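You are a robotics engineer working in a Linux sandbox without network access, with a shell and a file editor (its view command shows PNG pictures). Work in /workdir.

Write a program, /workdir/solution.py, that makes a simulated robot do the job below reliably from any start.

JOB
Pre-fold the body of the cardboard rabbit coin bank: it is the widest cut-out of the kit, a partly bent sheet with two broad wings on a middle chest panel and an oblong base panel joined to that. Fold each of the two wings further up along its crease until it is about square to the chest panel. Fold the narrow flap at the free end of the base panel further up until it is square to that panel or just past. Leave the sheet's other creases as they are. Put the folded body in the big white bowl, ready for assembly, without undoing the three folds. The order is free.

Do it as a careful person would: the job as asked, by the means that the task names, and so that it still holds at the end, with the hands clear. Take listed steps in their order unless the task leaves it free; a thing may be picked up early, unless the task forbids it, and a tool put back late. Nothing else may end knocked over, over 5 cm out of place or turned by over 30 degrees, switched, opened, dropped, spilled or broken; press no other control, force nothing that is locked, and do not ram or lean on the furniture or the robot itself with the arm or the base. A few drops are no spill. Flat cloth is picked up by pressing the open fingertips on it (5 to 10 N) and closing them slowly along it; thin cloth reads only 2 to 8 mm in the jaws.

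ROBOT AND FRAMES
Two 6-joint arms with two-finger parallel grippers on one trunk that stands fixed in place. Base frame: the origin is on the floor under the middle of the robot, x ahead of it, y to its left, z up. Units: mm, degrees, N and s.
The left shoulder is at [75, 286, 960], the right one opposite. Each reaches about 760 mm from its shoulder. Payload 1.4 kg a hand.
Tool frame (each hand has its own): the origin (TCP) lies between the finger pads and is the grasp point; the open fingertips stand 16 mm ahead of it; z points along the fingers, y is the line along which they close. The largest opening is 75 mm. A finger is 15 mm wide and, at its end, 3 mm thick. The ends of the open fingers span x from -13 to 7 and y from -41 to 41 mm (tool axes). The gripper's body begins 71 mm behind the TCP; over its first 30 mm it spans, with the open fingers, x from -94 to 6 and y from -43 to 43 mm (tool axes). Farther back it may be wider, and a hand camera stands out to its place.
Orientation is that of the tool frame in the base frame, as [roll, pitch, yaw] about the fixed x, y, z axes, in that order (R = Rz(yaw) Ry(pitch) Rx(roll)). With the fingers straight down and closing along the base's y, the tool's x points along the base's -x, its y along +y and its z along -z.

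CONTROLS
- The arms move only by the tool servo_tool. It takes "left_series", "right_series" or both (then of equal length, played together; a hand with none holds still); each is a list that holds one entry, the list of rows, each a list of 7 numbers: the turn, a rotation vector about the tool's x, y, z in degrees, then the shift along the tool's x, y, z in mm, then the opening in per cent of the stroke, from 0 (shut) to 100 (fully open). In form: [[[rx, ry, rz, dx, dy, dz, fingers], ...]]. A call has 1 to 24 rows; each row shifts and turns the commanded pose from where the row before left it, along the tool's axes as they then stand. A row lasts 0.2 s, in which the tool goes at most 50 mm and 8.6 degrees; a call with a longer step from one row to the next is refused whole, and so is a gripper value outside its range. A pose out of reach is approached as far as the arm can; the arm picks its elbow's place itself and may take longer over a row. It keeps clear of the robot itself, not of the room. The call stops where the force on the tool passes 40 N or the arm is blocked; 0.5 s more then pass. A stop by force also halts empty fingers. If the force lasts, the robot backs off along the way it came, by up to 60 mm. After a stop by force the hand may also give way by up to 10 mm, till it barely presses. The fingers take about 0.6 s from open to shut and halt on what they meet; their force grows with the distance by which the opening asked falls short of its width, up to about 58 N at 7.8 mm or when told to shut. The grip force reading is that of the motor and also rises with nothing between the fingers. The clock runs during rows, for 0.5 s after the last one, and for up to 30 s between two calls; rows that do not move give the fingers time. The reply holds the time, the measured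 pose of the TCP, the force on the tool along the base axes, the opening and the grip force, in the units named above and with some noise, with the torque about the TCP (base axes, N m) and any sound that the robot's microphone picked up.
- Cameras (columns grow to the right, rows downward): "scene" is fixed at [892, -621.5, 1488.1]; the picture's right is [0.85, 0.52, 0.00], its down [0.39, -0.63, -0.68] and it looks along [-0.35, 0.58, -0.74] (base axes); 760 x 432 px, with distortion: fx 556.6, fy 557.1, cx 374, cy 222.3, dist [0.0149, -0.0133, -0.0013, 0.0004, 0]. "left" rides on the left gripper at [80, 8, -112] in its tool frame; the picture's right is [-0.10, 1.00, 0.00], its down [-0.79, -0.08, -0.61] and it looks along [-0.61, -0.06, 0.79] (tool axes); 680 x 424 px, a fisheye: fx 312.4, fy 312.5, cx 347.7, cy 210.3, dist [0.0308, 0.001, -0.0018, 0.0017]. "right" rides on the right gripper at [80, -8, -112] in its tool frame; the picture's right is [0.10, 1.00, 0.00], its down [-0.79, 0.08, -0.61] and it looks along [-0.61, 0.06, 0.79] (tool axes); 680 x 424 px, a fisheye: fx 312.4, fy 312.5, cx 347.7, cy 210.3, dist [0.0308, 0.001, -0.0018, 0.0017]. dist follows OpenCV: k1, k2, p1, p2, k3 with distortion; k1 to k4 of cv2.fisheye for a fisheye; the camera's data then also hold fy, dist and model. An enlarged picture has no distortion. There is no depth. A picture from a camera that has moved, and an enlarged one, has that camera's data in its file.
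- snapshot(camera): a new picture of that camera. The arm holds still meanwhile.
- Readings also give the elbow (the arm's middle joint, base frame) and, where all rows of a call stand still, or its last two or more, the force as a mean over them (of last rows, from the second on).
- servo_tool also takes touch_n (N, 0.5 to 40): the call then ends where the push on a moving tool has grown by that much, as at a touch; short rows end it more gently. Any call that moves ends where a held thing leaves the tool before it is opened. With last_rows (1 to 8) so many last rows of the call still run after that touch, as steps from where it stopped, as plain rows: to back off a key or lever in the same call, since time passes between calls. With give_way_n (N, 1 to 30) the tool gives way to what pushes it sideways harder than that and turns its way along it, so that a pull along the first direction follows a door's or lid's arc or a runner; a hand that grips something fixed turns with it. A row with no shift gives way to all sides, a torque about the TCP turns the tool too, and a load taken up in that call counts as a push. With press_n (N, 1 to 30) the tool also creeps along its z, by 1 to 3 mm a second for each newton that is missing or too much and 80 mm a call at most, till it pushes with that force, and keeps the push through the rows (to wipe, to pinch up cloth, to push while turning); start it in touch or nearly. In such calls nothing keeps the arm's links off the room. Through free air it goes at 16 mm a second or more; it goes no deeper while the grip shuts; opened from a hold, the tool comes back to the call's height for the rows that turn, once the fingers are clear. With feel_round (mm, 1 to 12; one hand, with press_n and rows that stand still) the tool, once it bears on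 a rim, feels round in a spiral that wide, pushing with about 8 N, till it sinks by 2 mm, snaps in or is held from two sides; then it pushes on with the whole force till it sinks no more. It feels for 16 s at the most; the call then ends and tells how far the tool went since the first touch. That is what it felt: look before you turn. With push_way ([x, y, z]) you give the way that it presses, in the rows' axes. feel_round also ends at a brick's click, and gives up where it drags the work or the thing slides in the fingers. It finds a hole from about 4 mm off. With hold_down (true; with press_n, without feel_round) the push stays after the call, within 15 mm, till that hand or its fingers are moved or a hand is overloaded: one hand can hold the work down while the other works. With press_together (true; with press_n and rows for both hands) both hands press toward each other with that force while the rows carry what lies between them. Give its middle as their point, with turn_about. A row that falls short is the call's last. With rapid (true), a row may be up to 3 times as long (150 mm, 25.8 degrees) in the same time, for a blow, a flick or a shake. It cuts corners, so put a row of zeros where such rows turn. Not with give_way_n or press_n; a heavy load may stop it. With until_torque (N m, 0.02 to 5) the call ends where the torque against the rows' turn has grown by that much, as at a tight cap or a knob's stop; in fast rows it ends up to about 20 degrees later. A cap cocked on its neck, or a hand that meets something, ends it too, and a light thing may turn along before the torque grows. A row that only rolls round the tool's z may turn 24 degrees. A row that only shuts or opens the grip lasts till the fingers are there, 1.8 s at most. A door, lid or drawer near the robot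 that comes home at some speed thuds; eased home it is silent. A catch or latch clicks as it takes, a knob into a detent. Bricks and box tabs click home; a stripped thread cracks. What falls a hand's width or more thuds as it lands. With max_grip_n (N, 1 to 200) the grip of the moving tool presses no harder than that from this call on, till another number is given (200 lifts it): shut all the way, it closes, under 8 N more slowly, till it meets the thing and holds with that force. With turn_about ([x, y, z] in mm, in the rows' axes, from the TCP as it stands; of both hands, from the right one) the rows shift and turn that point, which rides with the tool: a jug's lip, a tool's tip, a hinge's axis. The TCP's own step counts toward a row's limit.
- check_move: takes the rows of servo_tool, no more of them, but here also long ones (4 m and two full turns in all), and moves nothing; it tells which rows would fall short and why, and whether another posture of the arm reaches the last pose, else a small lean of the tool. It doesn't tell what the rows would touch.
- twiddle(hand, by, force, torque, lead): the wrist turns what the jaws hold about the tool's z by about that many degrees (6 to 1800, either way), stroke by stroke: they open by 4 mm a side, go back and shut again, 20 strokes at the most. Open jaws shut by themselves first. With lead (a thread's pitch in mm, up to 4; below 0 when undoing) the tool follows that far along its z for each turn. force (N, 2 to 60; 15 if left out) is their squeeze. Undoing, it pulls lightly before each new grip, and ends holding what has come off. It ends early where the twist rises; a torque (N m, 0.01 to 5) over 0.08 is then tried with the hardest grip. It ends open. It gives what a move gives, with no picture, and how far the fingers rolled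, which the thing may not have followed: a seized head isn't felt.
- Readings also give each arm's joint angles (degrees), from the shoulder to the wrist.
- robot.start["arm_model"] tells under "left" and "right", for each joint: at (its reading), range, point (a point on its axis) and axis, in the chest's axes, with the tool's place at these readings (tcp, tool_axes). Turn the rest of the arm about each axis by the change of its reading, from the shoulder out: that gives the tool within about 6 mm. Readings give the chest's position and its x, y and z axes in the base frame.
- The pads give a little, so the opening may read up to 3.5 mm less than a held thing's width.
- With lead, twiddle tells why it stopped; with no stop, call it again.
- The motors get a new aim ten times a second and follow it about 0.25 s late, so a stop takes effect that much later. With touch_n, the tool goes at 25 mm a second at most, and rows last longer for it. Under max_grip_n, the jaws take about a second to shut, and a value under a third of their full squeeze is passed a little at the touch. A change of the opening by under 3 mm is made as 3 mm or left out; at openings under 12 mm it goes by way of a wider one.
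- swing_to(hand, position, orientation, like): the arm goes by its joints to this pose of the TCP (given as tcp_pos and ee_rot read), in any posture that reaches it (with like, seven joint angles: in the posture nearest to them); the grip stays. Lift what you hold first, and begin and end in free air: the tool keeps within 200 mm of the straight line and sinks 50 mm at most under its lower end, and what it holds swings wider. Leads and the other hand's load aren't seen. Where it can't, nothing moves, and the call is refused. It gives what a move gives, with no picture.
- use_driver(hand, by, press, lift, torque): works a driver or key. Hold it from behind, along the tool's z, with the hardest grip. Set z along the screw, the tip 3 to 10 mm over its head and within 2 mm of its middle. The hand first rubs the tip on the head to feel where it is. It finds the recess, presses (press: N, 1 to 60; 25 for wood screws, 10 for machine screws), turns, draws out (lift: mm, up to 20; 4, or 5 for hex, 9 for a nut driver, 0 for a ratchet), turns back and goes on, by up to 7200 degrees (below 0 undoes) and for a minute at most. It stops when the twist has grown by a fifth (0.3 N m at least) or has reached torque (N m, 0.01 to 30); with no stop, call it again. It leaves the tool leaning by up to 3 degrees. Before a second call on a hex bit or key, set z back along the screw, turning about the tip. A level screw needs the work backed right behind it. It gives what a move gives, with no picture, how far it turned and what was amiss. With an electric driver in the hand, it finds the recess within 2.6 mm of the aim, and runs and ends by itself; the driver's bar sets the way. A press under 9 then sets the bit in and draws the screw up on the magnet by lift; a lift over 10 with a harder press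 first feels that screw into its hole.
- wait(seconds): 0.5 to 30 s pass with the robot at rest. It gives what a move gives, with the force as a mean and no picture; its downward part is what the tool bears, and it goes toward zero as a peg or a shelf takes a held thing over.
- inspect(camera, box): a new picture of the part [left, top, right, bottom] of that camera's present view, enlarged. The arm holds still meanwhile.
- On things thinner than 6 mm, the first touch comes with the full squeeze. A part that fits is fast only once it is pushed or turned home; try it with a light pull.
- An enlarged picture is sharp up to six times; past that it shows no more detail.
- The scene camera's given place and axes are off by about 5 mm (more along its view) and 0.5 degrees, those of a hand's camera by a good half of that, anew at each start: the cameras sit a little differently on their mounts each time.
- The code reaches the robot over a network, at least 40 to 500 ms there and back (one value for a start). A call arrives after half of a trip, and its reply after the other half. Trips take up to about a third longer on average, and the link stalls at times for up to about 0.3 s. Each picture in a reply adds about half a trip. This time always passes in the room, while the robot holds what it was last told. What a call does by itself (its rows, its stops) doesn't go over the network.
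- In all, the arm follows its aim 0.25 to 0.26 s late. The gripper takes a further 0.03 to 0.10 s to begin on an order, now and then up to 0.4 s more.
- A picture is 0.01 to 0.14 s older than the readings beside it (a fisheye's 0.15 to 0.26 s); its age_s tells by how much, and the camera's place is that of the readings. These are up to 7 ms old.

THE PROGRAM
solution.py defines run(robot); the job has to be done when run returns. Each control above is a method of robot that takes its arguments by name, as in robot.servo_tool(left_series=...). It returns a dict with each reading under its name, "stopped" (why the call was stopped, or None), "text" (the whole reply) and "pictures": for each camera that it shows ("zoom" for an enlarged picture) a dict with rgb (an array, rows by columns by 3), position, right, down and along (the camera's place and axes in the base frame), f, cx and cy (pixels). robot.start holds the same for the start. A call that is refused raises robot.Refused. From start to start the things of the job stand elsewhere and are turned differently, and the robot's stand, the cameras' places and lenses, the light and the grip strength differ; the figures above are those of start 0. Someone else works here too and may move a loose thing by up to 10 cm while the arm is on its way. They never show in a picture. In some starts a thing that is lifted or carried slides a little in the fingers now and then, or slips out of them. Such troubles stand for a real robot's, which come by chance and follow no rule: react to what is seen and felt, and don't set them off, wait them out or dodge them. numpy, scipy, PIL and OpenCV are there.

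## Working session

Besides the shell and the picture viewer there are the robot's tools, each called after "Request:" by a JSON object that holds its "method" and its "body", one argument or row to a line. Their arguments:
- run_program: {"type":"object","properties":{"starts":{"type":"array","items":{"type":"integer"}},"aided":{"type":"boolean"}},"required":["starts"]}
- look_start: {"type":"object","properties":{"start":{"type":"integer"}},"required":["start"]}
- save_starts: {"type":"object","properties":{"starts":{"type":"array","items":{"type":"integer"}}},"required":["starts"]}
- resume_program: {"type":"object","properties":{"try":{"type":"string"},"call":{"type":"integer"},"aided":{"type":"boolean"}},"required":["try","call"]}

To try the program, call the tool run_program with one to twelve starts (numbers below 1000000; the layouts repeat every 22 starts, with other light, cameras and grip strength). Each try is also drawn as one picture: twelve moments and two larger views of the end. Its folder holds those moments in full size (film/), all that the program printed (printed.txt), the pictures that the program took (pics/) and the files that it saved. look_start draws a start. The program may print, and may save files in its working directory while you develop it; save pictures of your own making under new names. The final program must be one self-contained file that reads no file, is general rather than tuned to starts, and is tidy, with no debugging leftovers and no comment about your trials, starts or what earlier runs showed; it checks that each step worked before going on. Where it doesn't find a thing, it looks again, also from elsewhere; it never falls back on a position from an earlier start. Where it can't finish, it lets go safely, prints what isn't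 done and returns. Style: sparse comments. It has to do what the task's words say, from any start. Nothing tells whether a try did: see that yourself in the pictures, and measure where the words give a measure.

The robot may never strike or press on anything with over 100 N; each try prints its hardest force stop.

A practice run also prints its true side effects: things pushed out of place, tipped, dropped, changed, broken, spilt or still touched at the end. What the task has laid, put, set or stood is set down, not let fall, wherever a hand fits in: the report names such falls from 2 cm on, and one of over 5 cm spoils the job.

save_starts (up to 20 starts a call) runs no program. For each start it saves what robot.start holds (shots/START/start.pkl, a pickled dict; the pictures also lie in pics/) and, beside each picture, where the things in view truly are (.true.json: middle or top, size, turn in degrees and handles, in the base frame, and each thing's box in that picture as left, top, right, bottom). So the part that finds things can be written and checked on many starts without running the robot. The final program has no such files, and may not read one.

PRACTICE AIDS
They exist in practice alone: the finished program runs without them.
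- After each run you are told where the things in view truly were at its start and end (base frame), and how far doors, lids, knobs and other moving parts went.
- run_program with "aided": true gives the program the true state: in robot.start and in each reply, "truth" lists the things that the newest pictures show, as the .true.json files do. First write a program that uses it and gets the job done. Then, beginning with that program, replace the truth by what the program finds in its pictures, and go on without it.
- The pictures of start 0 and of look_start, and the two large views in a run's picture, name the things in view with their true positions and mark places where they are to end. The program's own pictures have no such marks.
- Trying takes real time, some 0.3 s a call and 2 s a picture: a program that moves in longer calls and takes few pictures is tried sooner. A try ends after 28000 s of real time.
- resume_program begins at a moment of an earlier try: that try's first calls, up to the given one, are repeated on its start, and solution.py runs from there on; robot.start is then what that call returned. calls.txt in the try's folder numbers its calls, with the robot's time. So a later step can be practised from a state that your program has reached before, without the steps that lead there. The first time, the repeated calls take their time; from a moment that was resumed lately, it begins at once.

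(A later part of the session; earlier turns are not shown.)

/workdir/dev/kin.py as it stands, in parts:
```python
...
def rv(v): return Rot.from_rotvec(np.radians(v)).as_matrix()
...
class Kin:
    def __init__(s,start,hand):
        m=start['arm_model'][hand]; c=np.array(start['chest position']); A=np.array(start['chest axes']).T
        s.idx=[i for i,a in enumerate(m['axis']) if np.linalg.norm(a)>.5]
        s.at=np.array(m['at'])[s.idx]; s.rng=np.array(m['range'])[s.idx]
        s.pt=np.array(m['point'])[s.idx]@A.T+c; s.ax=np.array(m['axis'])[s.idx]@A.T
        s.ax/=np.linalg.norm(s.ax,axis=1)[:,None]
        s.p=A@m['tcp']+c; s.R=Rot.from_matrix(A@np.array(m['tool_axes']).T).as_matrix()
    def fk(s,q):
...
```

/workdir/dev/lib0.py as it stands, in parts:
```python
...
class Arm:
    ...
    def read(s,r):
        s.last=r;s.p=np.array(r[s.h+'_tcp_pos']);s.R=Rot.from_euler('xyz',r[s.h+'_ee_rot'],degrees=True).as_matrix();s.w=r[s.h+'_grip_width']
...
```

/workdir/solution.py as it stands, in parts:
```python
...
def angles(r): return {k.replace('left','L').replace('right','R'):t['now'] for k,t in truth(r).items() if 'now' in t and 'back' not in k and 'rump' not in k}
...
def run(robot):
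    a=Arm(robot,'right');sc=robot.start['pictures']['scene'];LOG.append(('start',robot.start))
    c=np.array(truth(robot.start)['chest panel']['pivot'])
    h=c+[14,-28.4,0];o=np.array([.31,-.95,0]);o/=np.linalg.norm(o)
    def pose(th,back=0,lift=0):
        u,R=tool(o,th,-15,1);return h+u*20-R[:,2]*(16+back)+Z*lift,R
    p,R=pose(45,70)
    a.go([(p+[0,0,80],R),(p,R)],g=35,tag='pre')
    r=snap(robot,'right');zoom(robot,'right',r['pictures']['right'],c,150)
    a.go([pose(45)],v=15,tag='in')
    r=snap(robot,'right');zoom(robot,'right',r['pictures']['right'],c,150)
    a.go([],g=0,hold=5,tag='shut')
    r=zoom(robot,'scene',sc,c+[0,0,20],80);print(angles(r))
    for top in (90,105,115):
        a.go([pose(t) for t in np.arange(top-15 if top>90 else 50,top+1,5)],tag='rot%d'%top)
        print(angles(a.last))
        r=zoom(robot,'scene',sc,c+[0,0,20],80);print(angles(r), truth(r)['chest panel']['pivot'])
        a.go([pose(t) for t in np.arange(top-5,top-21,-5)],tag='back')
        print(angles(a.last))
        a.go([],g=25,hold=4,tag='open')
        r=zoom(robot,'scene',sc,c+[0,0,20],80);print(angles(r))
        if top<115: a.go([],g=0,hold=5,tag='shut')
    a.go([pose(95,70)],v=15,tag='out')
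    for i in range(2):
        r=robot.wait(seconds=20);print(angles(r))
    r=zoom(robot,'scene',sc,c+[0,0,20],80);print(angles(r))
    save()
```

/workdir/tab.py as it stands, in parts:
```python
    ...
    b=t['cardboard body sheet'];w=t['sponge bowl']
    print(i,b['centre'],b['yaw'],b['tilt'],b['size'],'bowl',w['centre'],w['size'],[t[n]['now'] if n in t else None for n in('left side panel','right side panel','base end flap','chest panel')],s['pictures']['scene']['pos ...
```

View /workdir/pics/a.png

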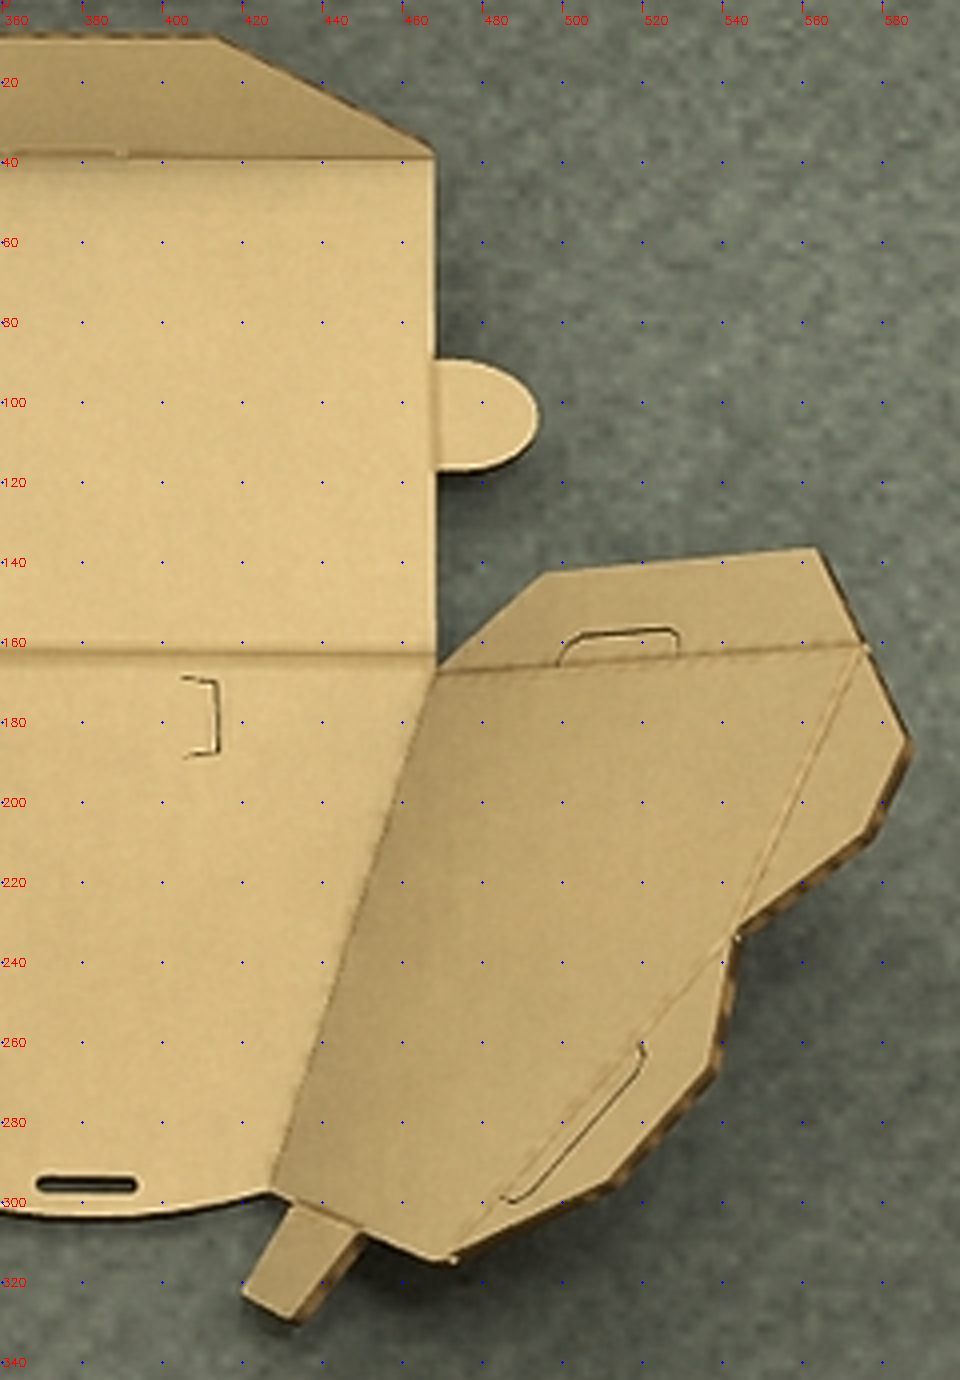

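```bash
cd /workdir/dev; cat > bp.py <<'E'
import json,numpy as np
from kin import rv
np.set_printoptions(precision=1,suppress=True)
c=json.load(open('../runs/003_start5/pics/001_zoom.json'))
P=np.array(c['position']);A=np.array([c['right'],c['down'],c['along']])
off=np.zeros(3)
def bp(px,o,n):
    u=360+(px[0]-1.5)/4;v=(px[1]-1.5)/4
    d=np.array([(u-c['cx'])/c['f'],(v-c['cy'])/c['f'],1])@A;p=P-off
    return p+d*((o-p)@n)/(d@n)
Z=np.array([0,0,1.]);T=.75
o=bp(((377.5-360)*4+1.5,653),np.array([0,0,761.5]),Z);print(o)
off=o-[0,0,T]
print('chest',[bp(p,Z*T,Z) for p in[(437,655),(438,672),(270,1190),(200,1205),(88,1216),((288.5-360)*4,650),((335-360)*4,1188)]])
B=rv([0,7.9,0])
print('base',[B.T@bp(p,B@Z*T,B@Z) for p in[(434,157),(436,360),(458,360),(490,366),(520,384),(538,415),(528,448),(500,466),(470,470),(437,470)]])
F=rv([0,52.9,0]);h=B@[-49.5,0,0]
print('flap',[F.T@(bp(p,h+F@Z*T,F@Z)-h) for p in[(218,40),(432,149),(434,157)]])
a=np.array([.95,-.31,0]);a/=np.linalg.norm(a);h=np.array([28,24,0.]);h=h-a*(h[0]/a[0]);print(h)
W=rv(a*44.9)@np.column_stack([a,np.cross(Z,a),Z])
for p in[(438,672),(545,573),(815,549),(863,647),(907,742),(866,833),(734,935),(712,1065),(612,1182),(452,1258),(432,1258),(358,1232),(290,1318),(243,1292),(293,1204),(270,1190)]:
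    print(W.T@(bp(p,h+W[:,2]*T,W[:,2])-h))
E
python3 bp.py
```

```text
[368.2 -50.6 761.5]
chest [array([ 0. , 33.1,  0.8]), array([ 1.8, 33.1,  0.8]), array([53.9, 15.9,  0.8]), array([55.4,  9.8,  0.8]), array([56.5, -0.1,  0.8]), array([ -0.1, -32.3,   0.8]), array([ 53.9, -16.5,   0.8])]
base [array([-49.5,  34.5,   0.7]), array([-29.1,  34. ,   0.7]), array([-29.1,  36. ,   0.8]), array([-28.5,  38.9,   0.7]), array([-26.7,  41.6,   0.7]), array([-23.7,  43.1,   0.7]), array([-20.4,  42.1,   0.7]), array([-18.6,  39.5,   0.8]), array([-18.2,  36.7,   0.7]), array([-18.2,  33.7,   0.8])]
flap [array([-12. ,  14.2,   0.8]), array([-1.4, 34.3,  0.8]), array([-0.6, 34.5,  0.8])]
[ 0.  33.1  0. ]
[2.2 1.5 0.8]
[-6.7 11.4  0.7]
[-2.9 44.4  0.7]
[ 9.3 53.8  0.8]
[20.7 62.3  0.7]
[29.6 60.7  0.8]
[38.  48.7  0.7]
[51.4 50.7  0.8]
[61.9 43.   0.7]
[67.3 26.6  0.7]
[67.  24.2  0.7]
[63.  14.1  0.7]
[71.   9.1  0.8]
[67.5  2.1  0.7]
[58.9  4.9  0.7]
[57.   1.4  0.8]
```

```bash
cd /workdir/dev; cat > col.py <<'E'
import cv2,numpy as np,glob
fs=['../runs/003_start5/pics/001_zoom.png','../runs/003_start2/pics/001_zoom.png','../runs/004_start2/pics/034_zoom.png','../runs/005_start4/pics/006_zoom.png','../runs/005_start4/pics/033_zoom.png','../shots/8/pics/000_scene.png','../shots/14/pics/000_scene.png','../shots/4/pics/000_right.png','../shots/11/pics/000_scene.png']
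out=[]
for f in fs:
    im=cv2.imread(f)[...,::-1].astype(np.float32)
    t=np.median(im.reshape(-1,3),0);
    L=np.log(im+8)
    c=np.stack([L[...,0]-L[...,1],L[...,2]-L[...,1]],-1).reshape(-1,2)
    H=np.histogram2d(c[:,1],c[:,0],bins=[200,160],range=[[-.8,.2],[-.3,.5]])[0]
    H=(np.log1p(H)/np.log1p(H.max())*255).astype(np.uint8)
    H=cv2.cvtColor(cv2.resize(H,None,fx=2,fy=2),cv2.COLOR_GRAY2BGR)
    cv2.line(H,(120,0),(120,400),(0,0,255));cv2.line(H,(0,320),(320,320),(0,0,255))
    out.append(H);print(f,t)
out.append(out[0]*0)
cv2.imwrite('../pics/a.png',np.vstack([np.hstack(out[:5]),np.hstack(out[5:])]))
E
python3 col.py
```

```text
../runs/003_start5/pics/001_zoom.png [113. 116.  99.]
../runs/003_start2/pics/001_zoom.png [136. 139. 117.]
../runs/004_start2/pics/034_zoom.png [165. 168. 140.]
../runs/005_start4/pics/006_zoom.png [ 99. 102.  91.][ WARN:0@0.256] global loadsave.cpp:275 findDecoder imread_('../runs/005_start4/pics/033_zoom.png'): can't open/read file: check file path/integrity
Traceback (most recent call last):
  File "/workdir/dev/col.py", line 5, in <module>
    im=cv2.imread(f)[...,::-1].astype(np.float32)
       ~~~~~~~~~~~~~^^^^^^^^^^
TypeError: 'NoneType' object is not subscriptable
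```

View /workdir/pics/a.png

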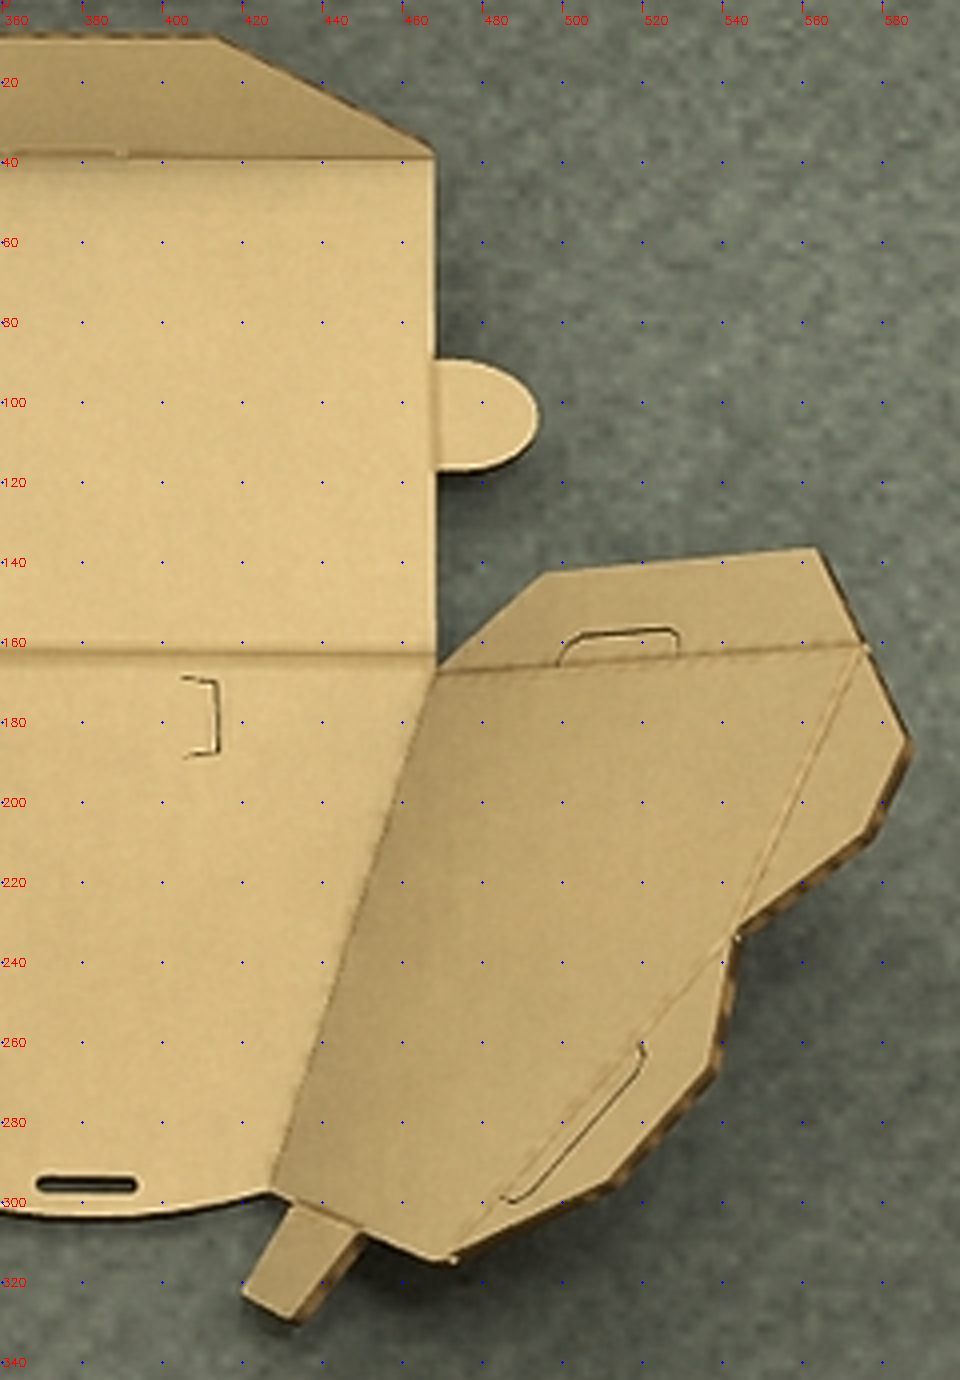

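```bash
cd /workdir/dev; f=$(ls ../runs/005_start4/pics/*zoom.png | tail -1); sed -i "s#../runs/005_start4/pics/033_zoom.png#$f#" col.py; python3 col.py | tail -5
```

```text
../runs/005_start4/pics/035_zoom.png [117. 118. 102.]
../shots/8/pics/000_scene.png [ 92. 102.  92.]
../shots/14/pics/000_scene.png [104. 106.  89.]
../shots/4/pics/000_right.png [93. 95. 84.]
../shots/11/pics/000_scene.png [122. 119. 100.]
```

View /workdir/pics/a.png

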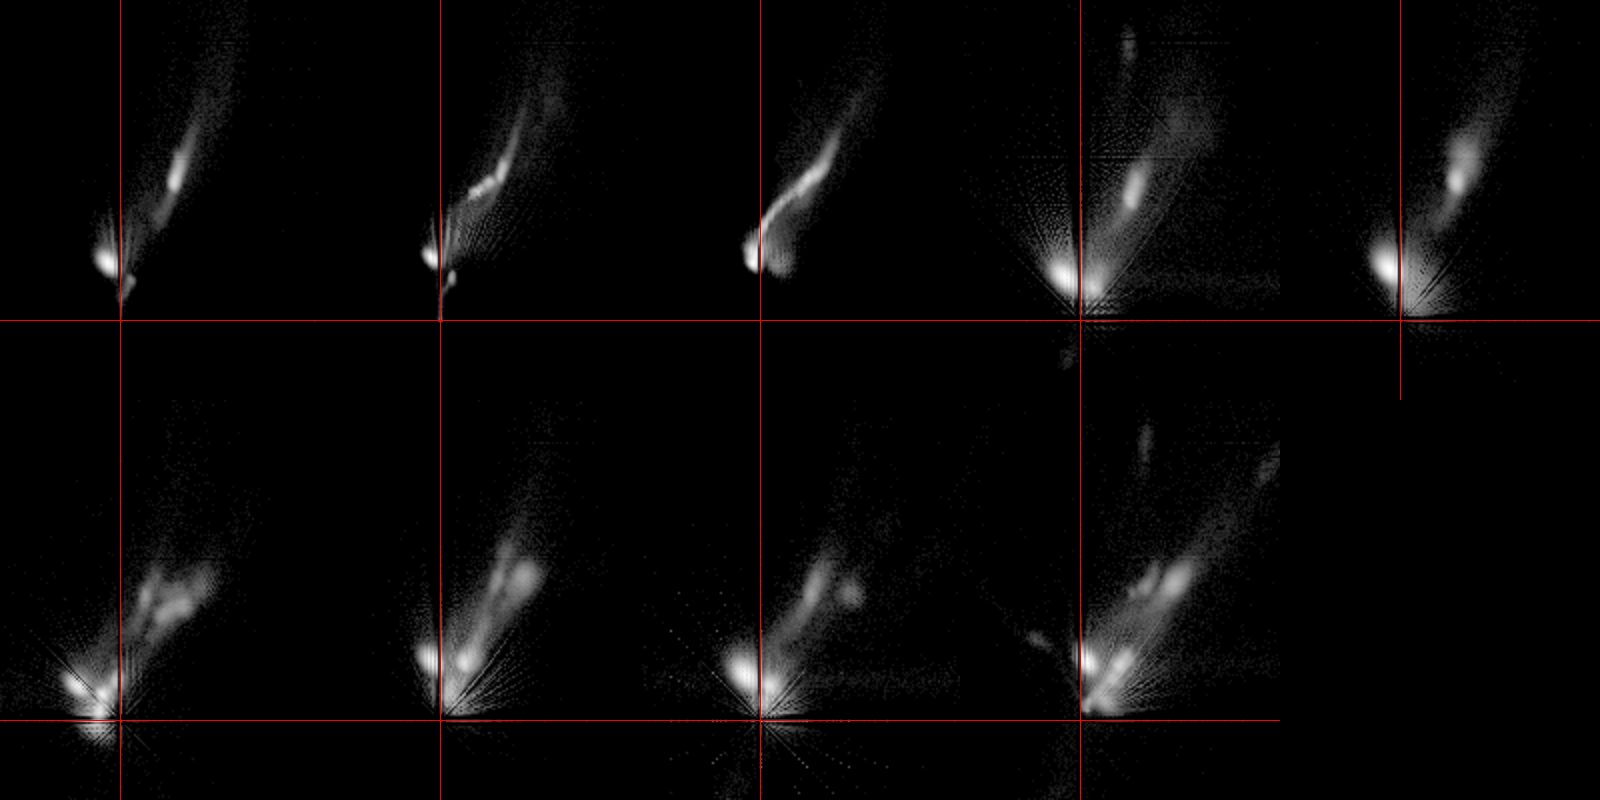

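```bash
cd /workdir/dev; cat > p0_head.py <<'E'
"""Pre-fold the cardboard rabbit body and put it in the big white bowl."""
import itertools

import cv2
import numpy as np
from scipy.spatial.transform import Rotation

X, Y, Z = np.eye(3)
TABLE = 760.0


def unit(v):
    return v / np.linalg.norm(v, axis=-1, keepdims=True)


def rot(axis, degrees):
    turn = np.radians(np.asarray(degrees, float))[..., None] * np.asarray(axis, float)
    return Rotation.from_rotvec(turn.reshape(-1, 3)).as_matrix().reshape(turn.shape[:-1] + (3, 3))


def rotvec(R):
    return np.degrees(Rotation.from_matrix(R).as_rotvec())


def frame(R=np.eye(3), p=(0, 0, 0)):
    R, p = np.asarray(R, float), np.asarray(p, float)
    T = np.zeros(np.broadcast_shapes(R.shape[:-2], p.shape[:-1]) + (4, 4))
    T[..., :3, :3], T[..., :3, 3], T[..., 3, 3] = R, p, 1
    return T


def shift(p):
    return frame(p=p)


def about(point, axis, degrees):
    R = rot(axis, degrees)
    return frame(R, point - R @ point)


def apply(T, points):
    return points @ np.swapaxes(T[..., :3, :3], -1, -2) + T[..., None, :3, 3]


def angle_about(axis, a, b):
    a = a - np.multiply.outer(a @ axis, axis)
    return np.degrees(np.arctan2(np.cross(a, b) @ axis, (a * b).sum(-1)))


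def wrap(degrees):
    return (degrees + 180) % 360 - 180


inv = np.linalg.inv
E
cat > p1_kin.py <<'E'


# ---------------------------------------------------------------- arms

class Kinematics:
    def __init__(self, start, hand):
        model = start['arm_model'][hand]
        chest = frame(np.array(start['chest axes']).T, start['chest position'])
        self.used = [i for i, a in enumerate(model['axis']) if np.linalg.norm(a) > 0.5]
        self.at, self.range, points, axes = (
            np.array(model[key], float)[self.used] for key in ('at', 'range', 'point', 'axis'))
        self.points, self.axes = apply(chest, points), unit(axes @ chest[:3, :3].T)
        tool_axes = Rotation.from_matrix(np.array(model['tool_axes']).T).as_matrix()
        self.tool = chest @ frame(tool_axes, model['tcp'])
        p, a = self.points, self.axes
        self.wrist = p[5] + a[5] * ((p[4] - p[5]) @ a[5])

    def forward(self, q):
        T = np.eye(4)
        for i in range(6):
            T = T @ about(self.points[i], self.axes[i], q[..., i] - self.at[i])
        return T @ self.tool

    def inverse(self, T):
        """Joint angles for tool poses, and the degrees to spare at the tightest joint."""
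        p, a, n = self.points, self.axes, self.axes[1]
        M = T.reshape(-1, 4, 4) @ inv(self.tool)
        wrist = M[:, :3, :3] @ self.wrist + M[:, :3, 3]
        turn = angle_about(a[0], self.wrist - p[0], wrist - p[0])
        M = about(p[0], a[0], -turn) @ M
        R, wrist = M[:, :3, :3], M[:, :3, :3] @ self.wrist + M[:, :3, 3]
        way = R @ a[5]
        side = np.sign(np.cross(a[4], a[5]) @ n)
        swing = side * np.degrees(np.arcsin(np.clip(way @ n, -1, 1)) - np.arcsin(a[5] @ n))
        pitch = angle_about(n, a[5], way)
        rest = np.swapaxes(rot(n, pitch) @ rot(a[4], swing), 1, 2) @ R
        roll = angle_about(a[5], a[4], rest @ a[4])
        flat = np.eye(3) - np.outer(n, n)
        upper, fore = flat @ (p[2] - p[1]), flat @ (p[3] - p[2])
        reach = (wrist + rot(n, pitch) @ (p[3] - self.wrist) - p[1]) @ flat
        l1, l2, bent = np.linalg.norm(upper), np.linalg.norm(fore), angle_about(n, upper, fore)
        cosine = ((reach ** 2).sum(1) - l1 ** 2 - l2 ** 2) / (2 * l1 * l2)
        bend = np.degrees(np.arccos(np.clip(cosine, -1, 1)))
        elbow = np.sign(bent) * bend - bent
        shoulder = angle_about(n, upper + rot(n, elbow) @ fore, reach)
        q = self.at + np.stack([turn, shoulder, elbow, pitch - shoulder - elbow, swing, roll], 1)
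        middle = self.range.mean(1)
        q = middle + wrap(q - middle)
        spare = np.minimum(q - self.range[:, 0], self.range[:, 1] - q)
        spare[:, 4] -= 10
        margin = np.minimum(spare.min(1), (bend - 20) / 2 - 100 * np.maximum(cosine - 1, 0))
        return q.reshape(T.shape[:-2] + (6,)), margin.reshape(T.shape[:-2])
E
cat > t.py <<'E'
import pickle
exec(open('p0_head.py').read()+open('p1_kin.py').read())
np.set_printoptions(precision=1,suppress=True,linewidth=200)
for st in (0,4,17):
  s=pickle.load(open(f'../shots/{st}/start.pkl','rb'))
  for h in('left','right'):
    k=Kinematics(s,h)
    q=np.random.uniform([-40,0,20,-85,15,-115],[70,90,150,85,165,115],(500,6))
    q2,m=k.inverse(k.forward(q)); e=np.abs(q2-q).max(1);print(h,np.percentile(e,[50,90,95]))
L=pickle.load(open('../runs/005_start4/log.pkl','rb'));k=Kinematics(L[0][1],'right')
for t,r in L:
    if 'right_tcp_pos' in r and t in('pre','in','rot90','rot115'):
        T=frame(Rotation.from_euler('xyz',r['right_ee_rot'],degrees=True).as_matrix(),r['right_tcp_pos'])
        print(t,k.inverse(T)[0]-np.array(r['right_joint angles'])[k.used],k.inverse(T)[1])
E
python3 t.py
```

```text
left [0. 0. 0.]
right [0.  0.  0.1]
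left [0. 0. 0.]
right [0.  0.1 0.1]
left [0. 0. 0.]
right [0.  0.1 0.1]
pre [ 0.  -0.  -0.1  0.   0.  -0. ] 33.62563046109838
in [ 0.   0.1 -0.1  0.   0.   0.1] 35.10021307384153
rot90 [-0.   0.1 -0.1  0.1 -0.  -0. ] 30.069282495249915
rot115 [ 0.   0.  -0.1  0.   0.  -0.1] 20.689924345829876
```

```bash
cd /workdir/dev; cat > p2_model.py <<'E'


# ---------------------------------------------------------------- the sheet

# Sheet frame: origin in the middle of the crease between chest and base, x to the neck, z up.
CHEST, BASE, FLAP, LEFT, RIGHT = range(5)
NAMES = {FLAP: 'end flap', LEFT: 'left wing', RIGHT: 'right wing'}
THICKNESS = 1.5
BASE_LENGTH = 49.5
WING_ROOT, WING_SLANT = 33.1, 18.0
HALF_CHEST = [(0, 33), (53.9, 16.2), (55.5, 9.5), (56.5, 0)]
HALF_BASE = [(0, 33), (-18.2, 33.4), (-18.6, 39.3), (-20.4, 41.8), (-23.7, 42.8), (-26.7, 41.4),
             (-28.6, 38.7), (-29.1, 33.7), (-49.5, 34.1)]
HALF_FLAP = [(0, 34.1), (-1.4, 34), (-12, 14.2)]
WING = [(1.7, 0), (-6.7, 10.6), (-2.9, 43.6), (9.3, 53), (20.7, 61.5), (29.6, 60), (38, 48),
        (51.4, 50), (61.9, 42.3), (67.3, 25.5), (63, 13.3), (71, 8.3), (67.5, 1.4), (58.9, 4.1),
        (56.5, 0)]
E
cat > p3_see.py <<'E'


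def mirrored(half):
    return half + [(x, -y) for x, y in half[::-1] if y]


def flat(outline):
    return np.c_[np.array(outline, float), np.zeros(len(outline))]


OUTLINES = [flat(o) for o in (mirrored(HALF_CHEST), mirrored(HALF_BASE), mirrored(HALF_FLAP),
                              WING, [(x, -y) for x, y in WING])]
CREASE_AXIS = {BASE: Y, FLAP: Y, LEFT: X, RIGHT: -X}
CARRIES = {BASE: (BASE, FLAP), FLAP: (FLAP,), LEFT: (LEFT,), RIGHT: (RIGHT,)}


def edge_samples(step):
    panel, point, tangent = [], [], []
    for i, outline in enumerate(OUTLINES):
        for a, b in zip(outline, np.roll(outline, -1, 0)):
            n = max(1, round(np.linalg.norm(b - a) / step))
            panel += [i] * n
            point += [a + (b - a) * (k + 0.5) / n for k in range(n)]
            tangent += [unit(b - a)] * n
    return np.array(panel), np.array(point), np.array(tangent)


EDGE_PANEL, EDGE_POINT, EDGE_TANGENT = edge_samples(2.0)


class Sheet:
    """Pose of the chest panel, and each panel's crease angle with its uncertainty."""

    def __init__(self, pose, angles=(0, 8, 45, 45, 45), doubt=(1, 3, 10, 10, 10)):
        self.pose, self.angles, self.doubt = pose, np.array(angles, float), np.array(doubt, float)

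    def at(self, pose):
        return Sheet(pose, self.angles, self.doubt)

    def bent(self, panel, angle, doubt=None):
        other = self.at(self.pose)
        other.angles[panel] = angle
        other.doubt[panel] = doubt or other.doubt[panel]
        return other

    def panels(self):
        turn = {i: frame(rot(axis, self.angles[i])) for i, axis in CREASE_AXIS.items()}
        return self.pose @ np.array([
            np.eye(4), turn[BASE], turn[BASE] @ shift(-BASE_LENGTH * X) @ turn[FLAP],
            frame(rot(Z, -WING_SLANT), WING_ROOT * Y) @ turn[LEFT],
            frame(rot(Z, WING_SLANT), -WING_ROOT * Y) @ turn[RIGHT]])

    def edges(self):
        T = self.panels()[EDGE_PANEL]
        return (apply(T, EDGE_POINT[:, None])[:, 0],
                np.einsum('nij,nj->ni', T[:, :3, :3], EDGE_TANGENT), T[:, :3, 2])

    def faces(self):
        lift = Z * THICKNESS / 2
        return [(apply(T, o + lift), apply(T, o - lift)) for T, o in zip(self.panels(), OUTLINES)]

    def middle(self):
        return apply(self.pose, np.array([[5.0, 0, 12]]))[0]

    def draw(self, to_pixels, shape):
        mask = np.zeros(shape, np.uint8)
        for top, bottom in self.faces():
            top, bottom = (np.round(np.clip(to_pixels(p), -3000, 3000) * 16).astype(np.int32)
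                           for p in (top, bottom))
            sides = np.stack([top, np.roll(top, 1, 0), np.roll(bottom, 1, 0), bottom], 1)
            for polygon in (top, bottom, *sides):
                cv2.fillPoly(mask, [polygon], 1, shift=4)
        return mask

    def contour(self, view):
        """Edge points on the silhouette, their outward normals in the picture, and their panels."""
        points, tangents, normals = self.edges()
        mask = self.draw(view.project, view.shape)
        uv = view.project(points)
        way = view.project(points + tangents) - uv
        long_enough = np.linalg.norm(way, axis=1) > 0.25 * view.scale(self.middle())
        out = unit(way)[:, ::-1] * (1, -1)
        lift = normals * THICKNESS / 2
        found = []
        for n in (out, -out):
            outer = points + lift * np.sign(((view.project(points + lift) - uv) * n).sum(1))[:, None]
            probes = view.project(outer)[:, None] + n[:, None] * np.array([1.8, 3])[:, None]
            keep = long_enough & (sample(mask, probes, cv2.INTER_NEAREST, 1).max(1) == 0)
            found.append((outer[keep], n[keep], EDGE_PANEL[keep]))
        return [np.concatenate(part) for part in zip(*found)]

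    def bending(self, points, panel):
        """How the points move for one degree at each crease."""
        panels = self.panels()
        moves = np.zeros((len(points), 3, 5))
        for i, axis in CREASE_AXIS.items():
            on = np.isin(panel, CARRIES[i])
            moves[on, :, i] = np.cross(panels[i, :3, :3] @ axis, points[on] - panels[i, :3, 3])
        return np.radians(moves)


# ---------------------------------------------------------------- seeing

def sample(image, uv, method=cv2.INTER_LINEAR, outside=0):
    return cv2.remap(image, uv.astype(np.float32), None, method, borderValue=outside)


def ramp(value, low, high):
    return np.clip((value - low) / (high - low), 0, 1)


def chroma(rgb):
    logs = np.log(rgb + 4)
    return logs[..., [0, 2]] - logs[..., 1:2]


def table_tint(picture):
    """Chroma of the green table top in this camera's colours."""
    rgb = cv2.blur(picture['rgb'].astype(np.float32), (7, 7))[::4, ::4].reshape(-1, 3)
    tints = chroma(rgb[rgb[:, 1] > 55])
    tint = np.median(tints[tints.sum(1) + 2 * tints[:, 0] < np.percentile(tints.sum(1) + 2 * tints[:, 0], 25)], 0)
    for _ in range(5):
        tint = np.median(tints[np.linalg.norm(tints - tint, axis=1) < 0.04], 0)
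    return tint


class View:
    def __init__(self, picture, tint):
        self.origin = np.array(picture['position'], float)
        self.axes = Rotation.from_matrix([picture[k] for k in ('right', 'down', 'along')]).as_matrix()
        self.focal = np.array([picture['f'], picture.get('fy', picture['f'])], float)
        self.centre = np.array([picture['cx'], picture['cy']], float)
        self.lens, self.dist = picture.get('model'), picture.get('dist')
        self.rgb = picture['rgb'].astype(np.float32)
        self.shape = self.rgb.shape[:2]
        fine, soft = cv2.GaussianBlur(self.rgb, (0, 0), 0.7), cv2.GaussianBlur(self.rgb, (0, 0), 2)
        red, blue = np.moveaxis(chroma(fine) - tint, 2, 0)
        glare = ramp(fine[..., 0], 225, 245) * ramp(fine[..., 1] - fine[..., 2], 28, 42)
        self.card = np.maximum(ramp(red - blue, 0.09, 0.25), glare).astype(np.float32)
        off = chroma(soft) - tint
        self.table = (np.abs(off).max(2) < 0.07) & (off[..., 0] < 0.035)
        level = np.median(soft[..., 1][self.table]) if self.table.mean() > 0.02 else 110
        self.table &= (soft[..., 1] < 1.5 * level) & (soft[..., 1] > 0.3 * level)
        self.white = (ramp(fine[..., 2] / level, 1.1, 1.3) * (1 - self.card)).astype(np.float32)
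        grey = (off.sum(2) > 0.075) & (soft[..., 1] < level) | (soft[..., 1] < 8)
        self.hidden = (grey & (self.card < 0.5)).astype(np.float32)

    def project(self, points):
        p = (points - self.origin) @ self.axes.T
        if self.lens == 'fisheye':
            r = np.maximum(np.linalg.norm(p[..., :2], axis=-1, keepdims=True), 1e-9)
            t = np.arctan2(r, p[..., 2:])
            xy = p[..., :2] / r * t * np.polyval([*self.dist[::-1], 1], np.minimum(t, 1.5) ** 2)
        else:
            xy = p[..., :2] / np.maximum(p[..., 2:], 1e-3)
            if self.lens:
                r2 = np.minimum((xy ** 2).sum(-1, keepdims=True), 1)
                xy = xy * (1 + self.dist[0] * r2 + self.dist[1] * r2 ** 2)
        return self.centre + self.focal * xy

    def scale(self, point):
        return self.focal[0] / np.linalg.norm(point - self.origin)

    def find_edges(self, image, uv, normals, reach):
        """Offsets along the normals to where `image` drops from 1 to 0; NaN where it doesn't."""
        step = max(0.5, reach / 30)
        side = int(np.ceil(max(2.0, reach / 6) / step))
        count = int(reach / step) + side
        offsets = np.arange(-count, count + 1) * step
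        lines = uv[:, None] + normals[:, None] * offsets[:, None]
        values, hidden = sample(image, lines), sample(self.hidden, lines, outside=1)
        total = np.cumsum(np.pad(values, ((0, 0), (1, 0))), 1)
        blind = np.cumsum(np.pad(hidden, ((0, 0), (1, 0))), 1)
        at = np.arange(side, 2 * count - side + 2)
        drop = (2 * total[:, at] - total[:, at - side] - total[:, at + side]) / side
        drop[blind[:, at + side] - blind[:, at] > 0.6 * side] = 0
        best = np.argmax(drop - 0.3 * np.abs(at - count) * step / reach, 1)
        rows, at = np.arange(len(uv)), at[best]
        edge = (at - side - count - 0.5 + total[rows, at + side] - total[rows, at - side]) * step
        return np.where(drop[rows, best] > 0.45, edge, np.nan), hidden[:, count:count + 2 * side].mean(1) < 0.4


def fit(view, image, thing, slack, reaches):
    """Fit a thing's silhouette to the picture.

    `slack` is the doubt in its pose: mm along the table, mm in height, degrees of tilt and of turn.
    Returns the fitted thing, the share of its visible outline that matches, and that length in mm.
    """
    start, pivot = thing, thing.middle()
    stiffness = 1 / np.r_[np.array(slack)[[0, 0, 1, 2, 2, 3]], thing.doubt, 0.15] ** 2
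    x = np.zeros(len(stiffness))
    for reach in reaches:
        for _ in range(3):
            points, normals, panel = thing.contour(view)
            if len(points) < 20:
                return start, 0, 0
            uv, scale = view.project(points), view.scale(thing.middle())
            gaps, seen = view.find_edges(image, uv, normals, max(3, reach * scale))
            found = np.isfinite(gaps)
            gaps = np.nan_to_num(gaps) / scale - x[-1]
            pull = np.stack([((view.project(points + e) - uv) * normals).sum(1) for e in np.eye(3)], 1) / scale
            J = np.c_[pull, np.radians(np.cross(points - pivot - x[:3], pull)),
                      np.einsum('ni,nij->nj', pull, thing.bending(points, panel)), np.ones(len(pull))]
            noise = max(0.3, 0.5 / scale, reach / 5)
            dx = np.zeros(len(x))
            for width in (3, 1.5, 1, 1):
                weight = found / (1 + ((gaps - J @ dx) / (width * noise)) ** 2) ** 2 / (2 * noise) ** 2
                H = J.T @ (weight[:, None] * J) + np.diag(stiffness)
                dx = np.linalg.solve(H, J.T @ (weight * gaps) - stiffness * x)
            x += dx
            thing = start.at(shift(x[:3]) @ about(pivot, x[3:6], 1) @ start.pose)
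            thing.angles += x[6:-1]
    thing.doubt = np.sqrt(np.diag(inv(H)))[6:-1]
    matched = found & (np.abs(gaps - J @ dx) < 2.5 * noise)
    return thing, matched.sum() / max(1, (seen | matched).sum()), 2.0 * matched.sum()
E
cat > p4_arm.py <<'E'


# ---------------------------------------------------------------- moving

class Trouble(Exception):
    pass


class Arm:
    def __init__(self, robot, hand):
        self.robot, self.hand, self.kin = robot, hand, Kinematics(robot.start, hand)
        self.read(robot.start)
        self.aim, self.opening = self.pose, self.width

    def read(self, reply):
        R = Rotation.from_euler('xyz', reply[self.hand + '_ee_rot'], degrees=True).as_matrix()
        self.pose = frame(R, reply[self.hand + '_tcp_pos'])
        self.joints = np.array(reply[self.hand + '_joint angles'])[self.kin.used]
        self.width = reply[self.hand + '_grip_width']

    def follow(self, poses, speed=40, turn_speed=8, pause=0):
        rows, fingers = [], float(np.clip(self.opening / 0.75, 0, 100))
        for pose in poses:
            turn = rotvec(self.aim[:3, :3].T @ pose[:3, :3])
            way = pose[:3, 3] - self.aim[:3, 3]
            n = int(max(1, np.ceil(np.linalg.norm(way) / speed), np.ceil(np.linalg.norm(turn) / turn_speed)))
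            for k in range(n):
                step = way / n @ self.aim[:3, :3] @ rot(turn, k / n)
                rows.append([*(turn / n).tolist(), *step.tolist(), fingers])
            self.aim = pose
        rows += [[0, 0, 0, 0, 0, 0, fingers]] * pause
        for i in range(0, len(rows), 24):
            reply = self.robot.servo_tool(**{self.hand + '_series': [rows[i:i + 24]]})
            self.read(reply)
            if reply['stopped'] or 'out of reach' in reply['text']:
                self.aim = self.pose
                raise Trouble(f"the {self.hand} arm fell short: {reply['stopped'] or 'out of reach'}")

    def settle(self, pose, tolerance=1.0, speed=15):
        """Go to a pose and make up for the joints' friction."""
        lag = np.zeros(3)
        for _ in range(4):
            self.follow([shift(lag) @ pose], speed)
            miss = pose[:3, 3] - self.pose[:3, 3]
            if np.linalg.norm(miss) < tolerance:
                break
            lag = np.clip(lag + 0.8 * miss, -9, 9)

    def grip(self, opening):
        self.opening = opening
        self.follow([], pause=4)

    def joint_path(self, start, goal):
        (q0, q1), _ = self.kin.inverse(np.array([start, goal]))
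        n = int(np.abs(q1 - q0).max() / 6) + 2
        return [*self.kin.forward(np.linspace(q0, q1, n))[1:-1], goal]

    def travel(self, goal):
        self.follow(self.joint_path(self.aim, goal))
E
cat > dbg.py <<'E'


import pickle
np.set_printoptions(precision=1, suppress=True, linewidth=200)
class Spy:
    def __init__(s, robot): s.r=robot; s.start=robot.start; s.Refused=robot.Refused; s.log=[('start',{},robot.start)]; s.last=robot.start
    def __getattr__(s, name):
        def call(**k):
            r=getattr(s.r,name)(**k); s.log.append((name,k,r)); s.last=r; return r
        return call
    def save(s): pickle.dump(s.log,open('log.pkl','wb'))
def truth(r): return {t['name']:t for t in r.get('truth',[])}
SHORT={'base end flap':'F','left side panel':'L','right side panel':'R','chest panel':'C'}
def true_angles(r):
    t=truth(r); main=' '.join('%s%.1f'%(v,t[k]['now']) for k,v in SHORT.items() if k in t)
    base={'left floor flap':3,'right floor flap':2,'right rear flap':2,'right base tab':5}
    rest=' '.join('[%s %.1f]'%(k,v['now']) for k,v in t.items() if 'now' in v and k not in SHORT and k.split()[1] in('floor','rear','top','base','neck','slit') and abs(v['now']-base.get(k,0))>2)
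    return main+' '+rest
def true_sheet(r):
    t=truth(r)
    if 'chest panel' not in t: return None
    c=t['chest panel'];y=-unit(np.array(c['axis']));x=np.array(c['handles'][0])-c['pivot'];x=unit(x-y*(x@y))
    return Sheet(frame(np.column_stack([x,y,np.cross(x,y)]),c['pivot']),[0]+[t[k]['now'] if k in t else np.nan for k in('chest panel','base end flap','left side panel','right side panel')])
def overlay(view,thing,image=None):
    im=np.ascontiguousarray(view.rgb[...,::-1].astype(np.uint8))
    im[view.hidden>.5]=im[view.hidden>.5]*.6+(90,0,0)
    P,n,_=thing.contour(view);uv=view.project(P)
    if len(P):
        g,s=view.find_edges(view.card if image is None else image,uv,n,5)
        for p,a in zip(uv,g): cv2.circle(im,tuple((p*16).astype(int)),20,(0,255,0) if abs(a)<1.5 else (0,0,255),-1,cv2.LINE_AA,4)
    return im
E
cat > e3.py <<'E'
def zoom(robot, cam, view, pts, margin=12):
    uv=view.project(pts);H,W=view.shape
    lo=np.clip(uv.min(0)-margin,0,(W-30,H-30));hi=np.clip(uv.max(0)+margin,lo+30,(W,H))
    return robot.inspect(camera=cam,box=[int(v) for v in (*lo,*hi)])
def run(robot):
    robot=Spy(robot);S=true_sheet(robot.start);pts=S.edges()[0]
    tint={c:table_tint(p) for c,p in robot.start['pictures'].items()}
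    zoom(robot,'scene',View(robot.start['pictures']['scene'],tint['scene']),pts,8)
    rng=np.random.default_rng(int(S.pose[0,3]+robot.start['left_tcp_pos'][0]*10))
    D=np.diag([-1.,1,-1])
    for hand,sg in(('left',1),('right',-1)):
        a=Arm(robot,hand);q=a.kin.at.copy();q[0]=-30;a.travel(a.kin.forward(q))
    for hand,sg in(('left',1),('right',-1)):
        a=Arm(robot,hand);a.read(robot.last);a.aim=a.pose;home=a.pose;n=0
        cam=inv(a.pose)@frame(p=robot.start['pictures'][hand]['position'])
        while n<6:
            R=rot(Z,rng.uniform(-180,180))@rot(Y,rng.uniform(-45,15))@rot(X,rng.uniform(-45,45))@D
            T=frame(R,S.middle()-R@np.array([rng.uniform(10,40),0,rng.uniform(70,110)]))
            path=np.array(a.joint_path(a.aim,T))
            if a.kin.inverse(T)[1]<10 or path[:,2,3].min()<835 or (T[:3,3]+R@[80,0,-112])[2]<850: continue
            a.travel(T);n+=1
            r=robot.snapshot(camera=hand)
            zoom(robot,hand,View(r['pictures'][hand],tint[hand]),pts,28)
        a.travel(home)
    robot.save()
E
cat p0_head.py p1_kin.py p2_model.py p3_see.py p4_arm.py dbg.py e3.py > ../solution.py
```

```text
(no output)
```

Request:
{"method": "run_program", "body": {
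  "starts": [9,21],
  "aided": true
}}

```text
start 9: the program ran to its end; ended at 66 s after 41 calls; force stops 0; side effects: none; picture: runs/006_start9/film.png
truly, at the start (base frame, mm): base end flap middle [326.0, 0.0, 772.0], turned to 45.0 degrees (shut 0.0, open 98.0); left side panel middle [413.0, 39.0, 777.0], turned to 44.9 degrees (shut 0.0, open 82.0); right side panel middle [413.0, -39.0, 777.0], turned to 45.0 degrees (shut 0.0, open 82.0); cardboard body sheet middle [353.0, 0.0, 764.0], turned -90.0 degrees; sponge bowl middle [580.0, -100.0, 794.0], turned -90.0 degrees; right rear flap middle [412.0, -63.0, 799.0], turned to 2.0 degrees (shut 0.0, open 94.0); left rear flap middle [412.0, 63.0, 799.0], turned to -0.0 degrees (shut 0.0, open 94.0); right floor flap middle [384.0, -52.0, 780.0], turned to 2.0 degrees (shut 0.0, open 109.0); left floor flap middle [384.0, 51.0, 780.0], turned to 3.0 degrees (shut 0.0, open 109.0); right base tab middle [355.0, -37.0, 764.0], turned to 5.0 degrees (shut 0.0, open 109.0); right top flap middle [437.0, -45.0, 790.0], turned to -0.0 degrees (shut 0.0, open 85.0); left base tab middle [355.0, 37.0, 764.0], turned to -0.0 degrees (shut 0.0, open 109.0); left top flap middle [437.0, 45.0, 790.0], turned to -0.0 degrees (shut 0.0, open 85.0); rump panel middle [450.0, -255.0, 769.0], turned to 33.0 degrees (shut 0.0, open 29.0); chest panel middle [403.0, 0.0, 761.0], turned to 7.9 degrees (shut 0.0, open 99.0); tail slit lip middle [453.0, -255.0, 767.0], turned to -0.0 degrees (shut 0.0, open 92.0)
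truly, at the end (base frame, mm): base end flap middle [326.0, 0.0, 772.0], turned to 45.0 degrees (shut 0.0, open 98.0); left side panel middle [413.0, 39.0, 777.0], turned to 44.9 degrees (shut 0.0, open 82.0); right side panel middle [413.0, -39.0, 777.0], turned to 45.0 degrees (shut 0.0, open 82.0); cardboard body sheet middle [353.0, 0.0, 764.0], turned -90.0 degrees; sponge bowl middle [580.0, -100.0, 794.0], turned -90.0 degrees; cardboard offcut middle [441.0, 460.0, 761.0], turned -20.0 degrees; cardboard tail middle [461.0, -394.0, 761.0], turned -86.0 degrees; cardboard carrot middle [473.0, -427.0, 761.0], turned 114.0 degrees; cardboard offcut middle [470.0, 400.0, 761.0], turned -140.0 degrees; cardboard offcut middle [453.0, 330.0, 761.0], turned -70.0 degrees; right shoulder flap middle [512.0, -411.0, 761.0], turned to -0.0 degrees (shut 0.0, open -108.0); right whisker flap middle [540.0, -386.0, 784.0], turned to 76.0 degrees (shut 0.0, open 80.0); rump panel middle [450.0, -255.0, 769.0], turned to 33.0 degrees (shut 0.0, open 29.0); cardboard offcut middle [488.0, 521.0, 761.0], turned 60.0 degrees; coin middle [435.0, -600.0, 761.0], turned -90.0 degrees; tail slit lip middle [453.0, -255.0, 767.0], turned to -0.0 degrees (shut 0.0, open 92.0)
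truly, parts that move: base end flap turns from 0 (shut) to 98 (open) degrees: 45 at the start, 45 to 45 on the way, 45 at the end; left side panel turns from 0 (shut) to 82 (open) degrees: 44.9 at the start, 44.9 to 44.9 on the way, 44.9 at the end; right side panel turns from 0 (shut) to 82 (open) degrees: 45 at the start, 45 to 45 on the way, 45 at the end; right rear flap turns from 0 (shut) to 94 (open) degrees: 2 at the start, 2 to 2 on the way, 2 at the end; left rear flap turns from 0 (shut) to 94 (open) degrees: -0 at the start, -0 to -0 on the way, -0 at the end; right floor flap turns from 0 (shut) to 109 (open) degrees: 2 at the start, 2 to 2 on the way, 2 at the end; left floor flap turns from 0 (shut) to 109 (open) degrees: 3 at the start, 3 to 3 on the way, 3 at the end; right base tab turns from 0 (shut) to 109 (open) degrees: 5 at the start, 5 to 5 on the way, 5 at the end

start 21: the program ran to its end; ended at 79 s after 44 calls; force stops 0; side effects: none; picture: runs/006_start21/film.png
truly, at the start (base frame, mm): base end flap middle [326.0, 0.0, 772.0], turned to 45.0 degrees (shut 0.0, open 98.0); left side panel middle [413.0, 39.0, 777.0], turned to 44.9 degrees (shut 0.0, open 82.0); right side panel middle [413.0, -39.0, 777.0], turned to 45.0 degrees (shut 0.0, open 82.0); cardboard body sheet middle [353.0, 0.0, 764.0], turned -90.0 degrees; sponge bowl middle [580.0, -100.0, 794.0], turned -90.0 degrees; right rear flap middle [412.0, -63.0, 799.0], turned to 2.0 degrees (shut 0.0, open 94.0); right floor flap middle [384.0, -52.0, 780.0], turned to 2.0 degrees (shut 0.0, open 109.0); left rear flap middle [412.0, 63.0, 799.0], turned to -0.0 degrees (shut 0.0, open 94.0); left floor flap middle [384.0, 51.0, 780.0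], turned to 3.0 degrees (shut 0.0, open 109.0); left base tab middle [355.0, 37.0, 764.0], turned to -0.0 degrees (shut 0.0, open 109.0); right base tab middle [355.0, -37.0, 764.0], turned to 5.0 degrees (shut 0.0, open 109.0); right top flap middle [437.0, -45.0, 790.0], turned to -0.0 degrees (shut 0.0, open 85.0); left top flap middle [437.0, 45.0, 790.0], turned to -0.0 degrees (shut 0.0, open 85.0); rump panel middle [450.0, -255.0, 769.0], turned to 33.0 degrees (shut 0.0, open 29.0); chest panel middle [403.0, 0.0, 761.0], turned to 7.9 degrees (shut 0.0, open 99.0); right neck tab middle [441.0, -18.0, 766.0], turned to -0.0 degrees (shut 0.0, open 75.0)
truly, at the end (base frame, mm): base end flap middle [326.0, 0.0, 772.0], turned to 45.0 degrees (shut 0.0, open 98.0); left side panel middle [413.0, 39.0, 777.0], turned to 44.9 degrees (shut 0.0, open 82.0); right side panel middle [413.0, -39.0, 777.0], turned to 45.0 degrees (shut 0.0, open 82.0); cardboard body sheet middle [353.0, 0.0, 764.0], turned -90.0 degrees; sponge bowl middle [580.0, -100.0, 794.0], turned -90.0 degrees; cardboard tail middle [461.0, -394.0, 761.0], turned -86.0 degrees; cardboard offcut middle [453.0, 330.0, 761.0], turned -70.0 degrees; cardboard carrot middle [473.0, -427.0, 761.0], turned 114.0 degrees; right shoulder flap middle [512.0, -411.0, 761.0], turned to -0.0 degrees (shut 0.0, open -108.0); right whisker flap middle [540.0, -386.0, 784.0], turned to 76.0 degrees (shut 0.0, open 80.0); rump panel middle [450.0, -255.0, 769.0], turned to 33.0 degrees (shut 0.0, open 29.0); right cheek panel middle [541.0, -350.0, 786.0], turned to 90.0 degrees (shut 0.0, open 90.0); coin middle [435.0, -600.0, 761.0], turned -90.0 degrees; left shoulder flap middle [523.0, -379.0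, 761.0], turned to 0.0 degrees (shut 0.0, open -108.0); right back tab middle [480.0, -283.0, 764.0], turned to 48.0 degrees (shut 0.0, open 85.0); nose flap middle [559.0, -400.0, 789.0], turned to 45.0 degrees (shut 0.0, open 60.0)
truly, parts that move: base end flap turns from 0 (shut) to 98 (open) degrees: 45 at the start, 45 to 45 on the way, 45 at the end; left side panel turns from 0 (shut) to 82 (open) degrees: 44.9 at the start, 44.9 to 44.9 on the way, 44.9 at the end; right side panel turns from 0 (shut) to 82 (open) degrees: 45 at the start, 45 to 45 on the way, 45 at the end; right rear flap turns from 0 (shut) to 94 (open) degrees: 2 at the start, 2 to 2 on the way, 2 at the end; right floor flap turns from 0 (shut) to 109 (open) degrees: 2 at the start, 2 to 2 on the way, 2 at the end; left rear flap turns from 0 (shut) to 94 (open) degrees: -0 at the start, -0 to -0 on the way, -0 at the end; left floor flap turns from 0 (shut) to 109 (open) degrees: 3 at the start, 3 to 3 on the way, 3 at the end; left base tab turns from 0 (shut) to 109 (open) degrees: -0 at the start, -0 to -0 on the way, -0 at the end
```

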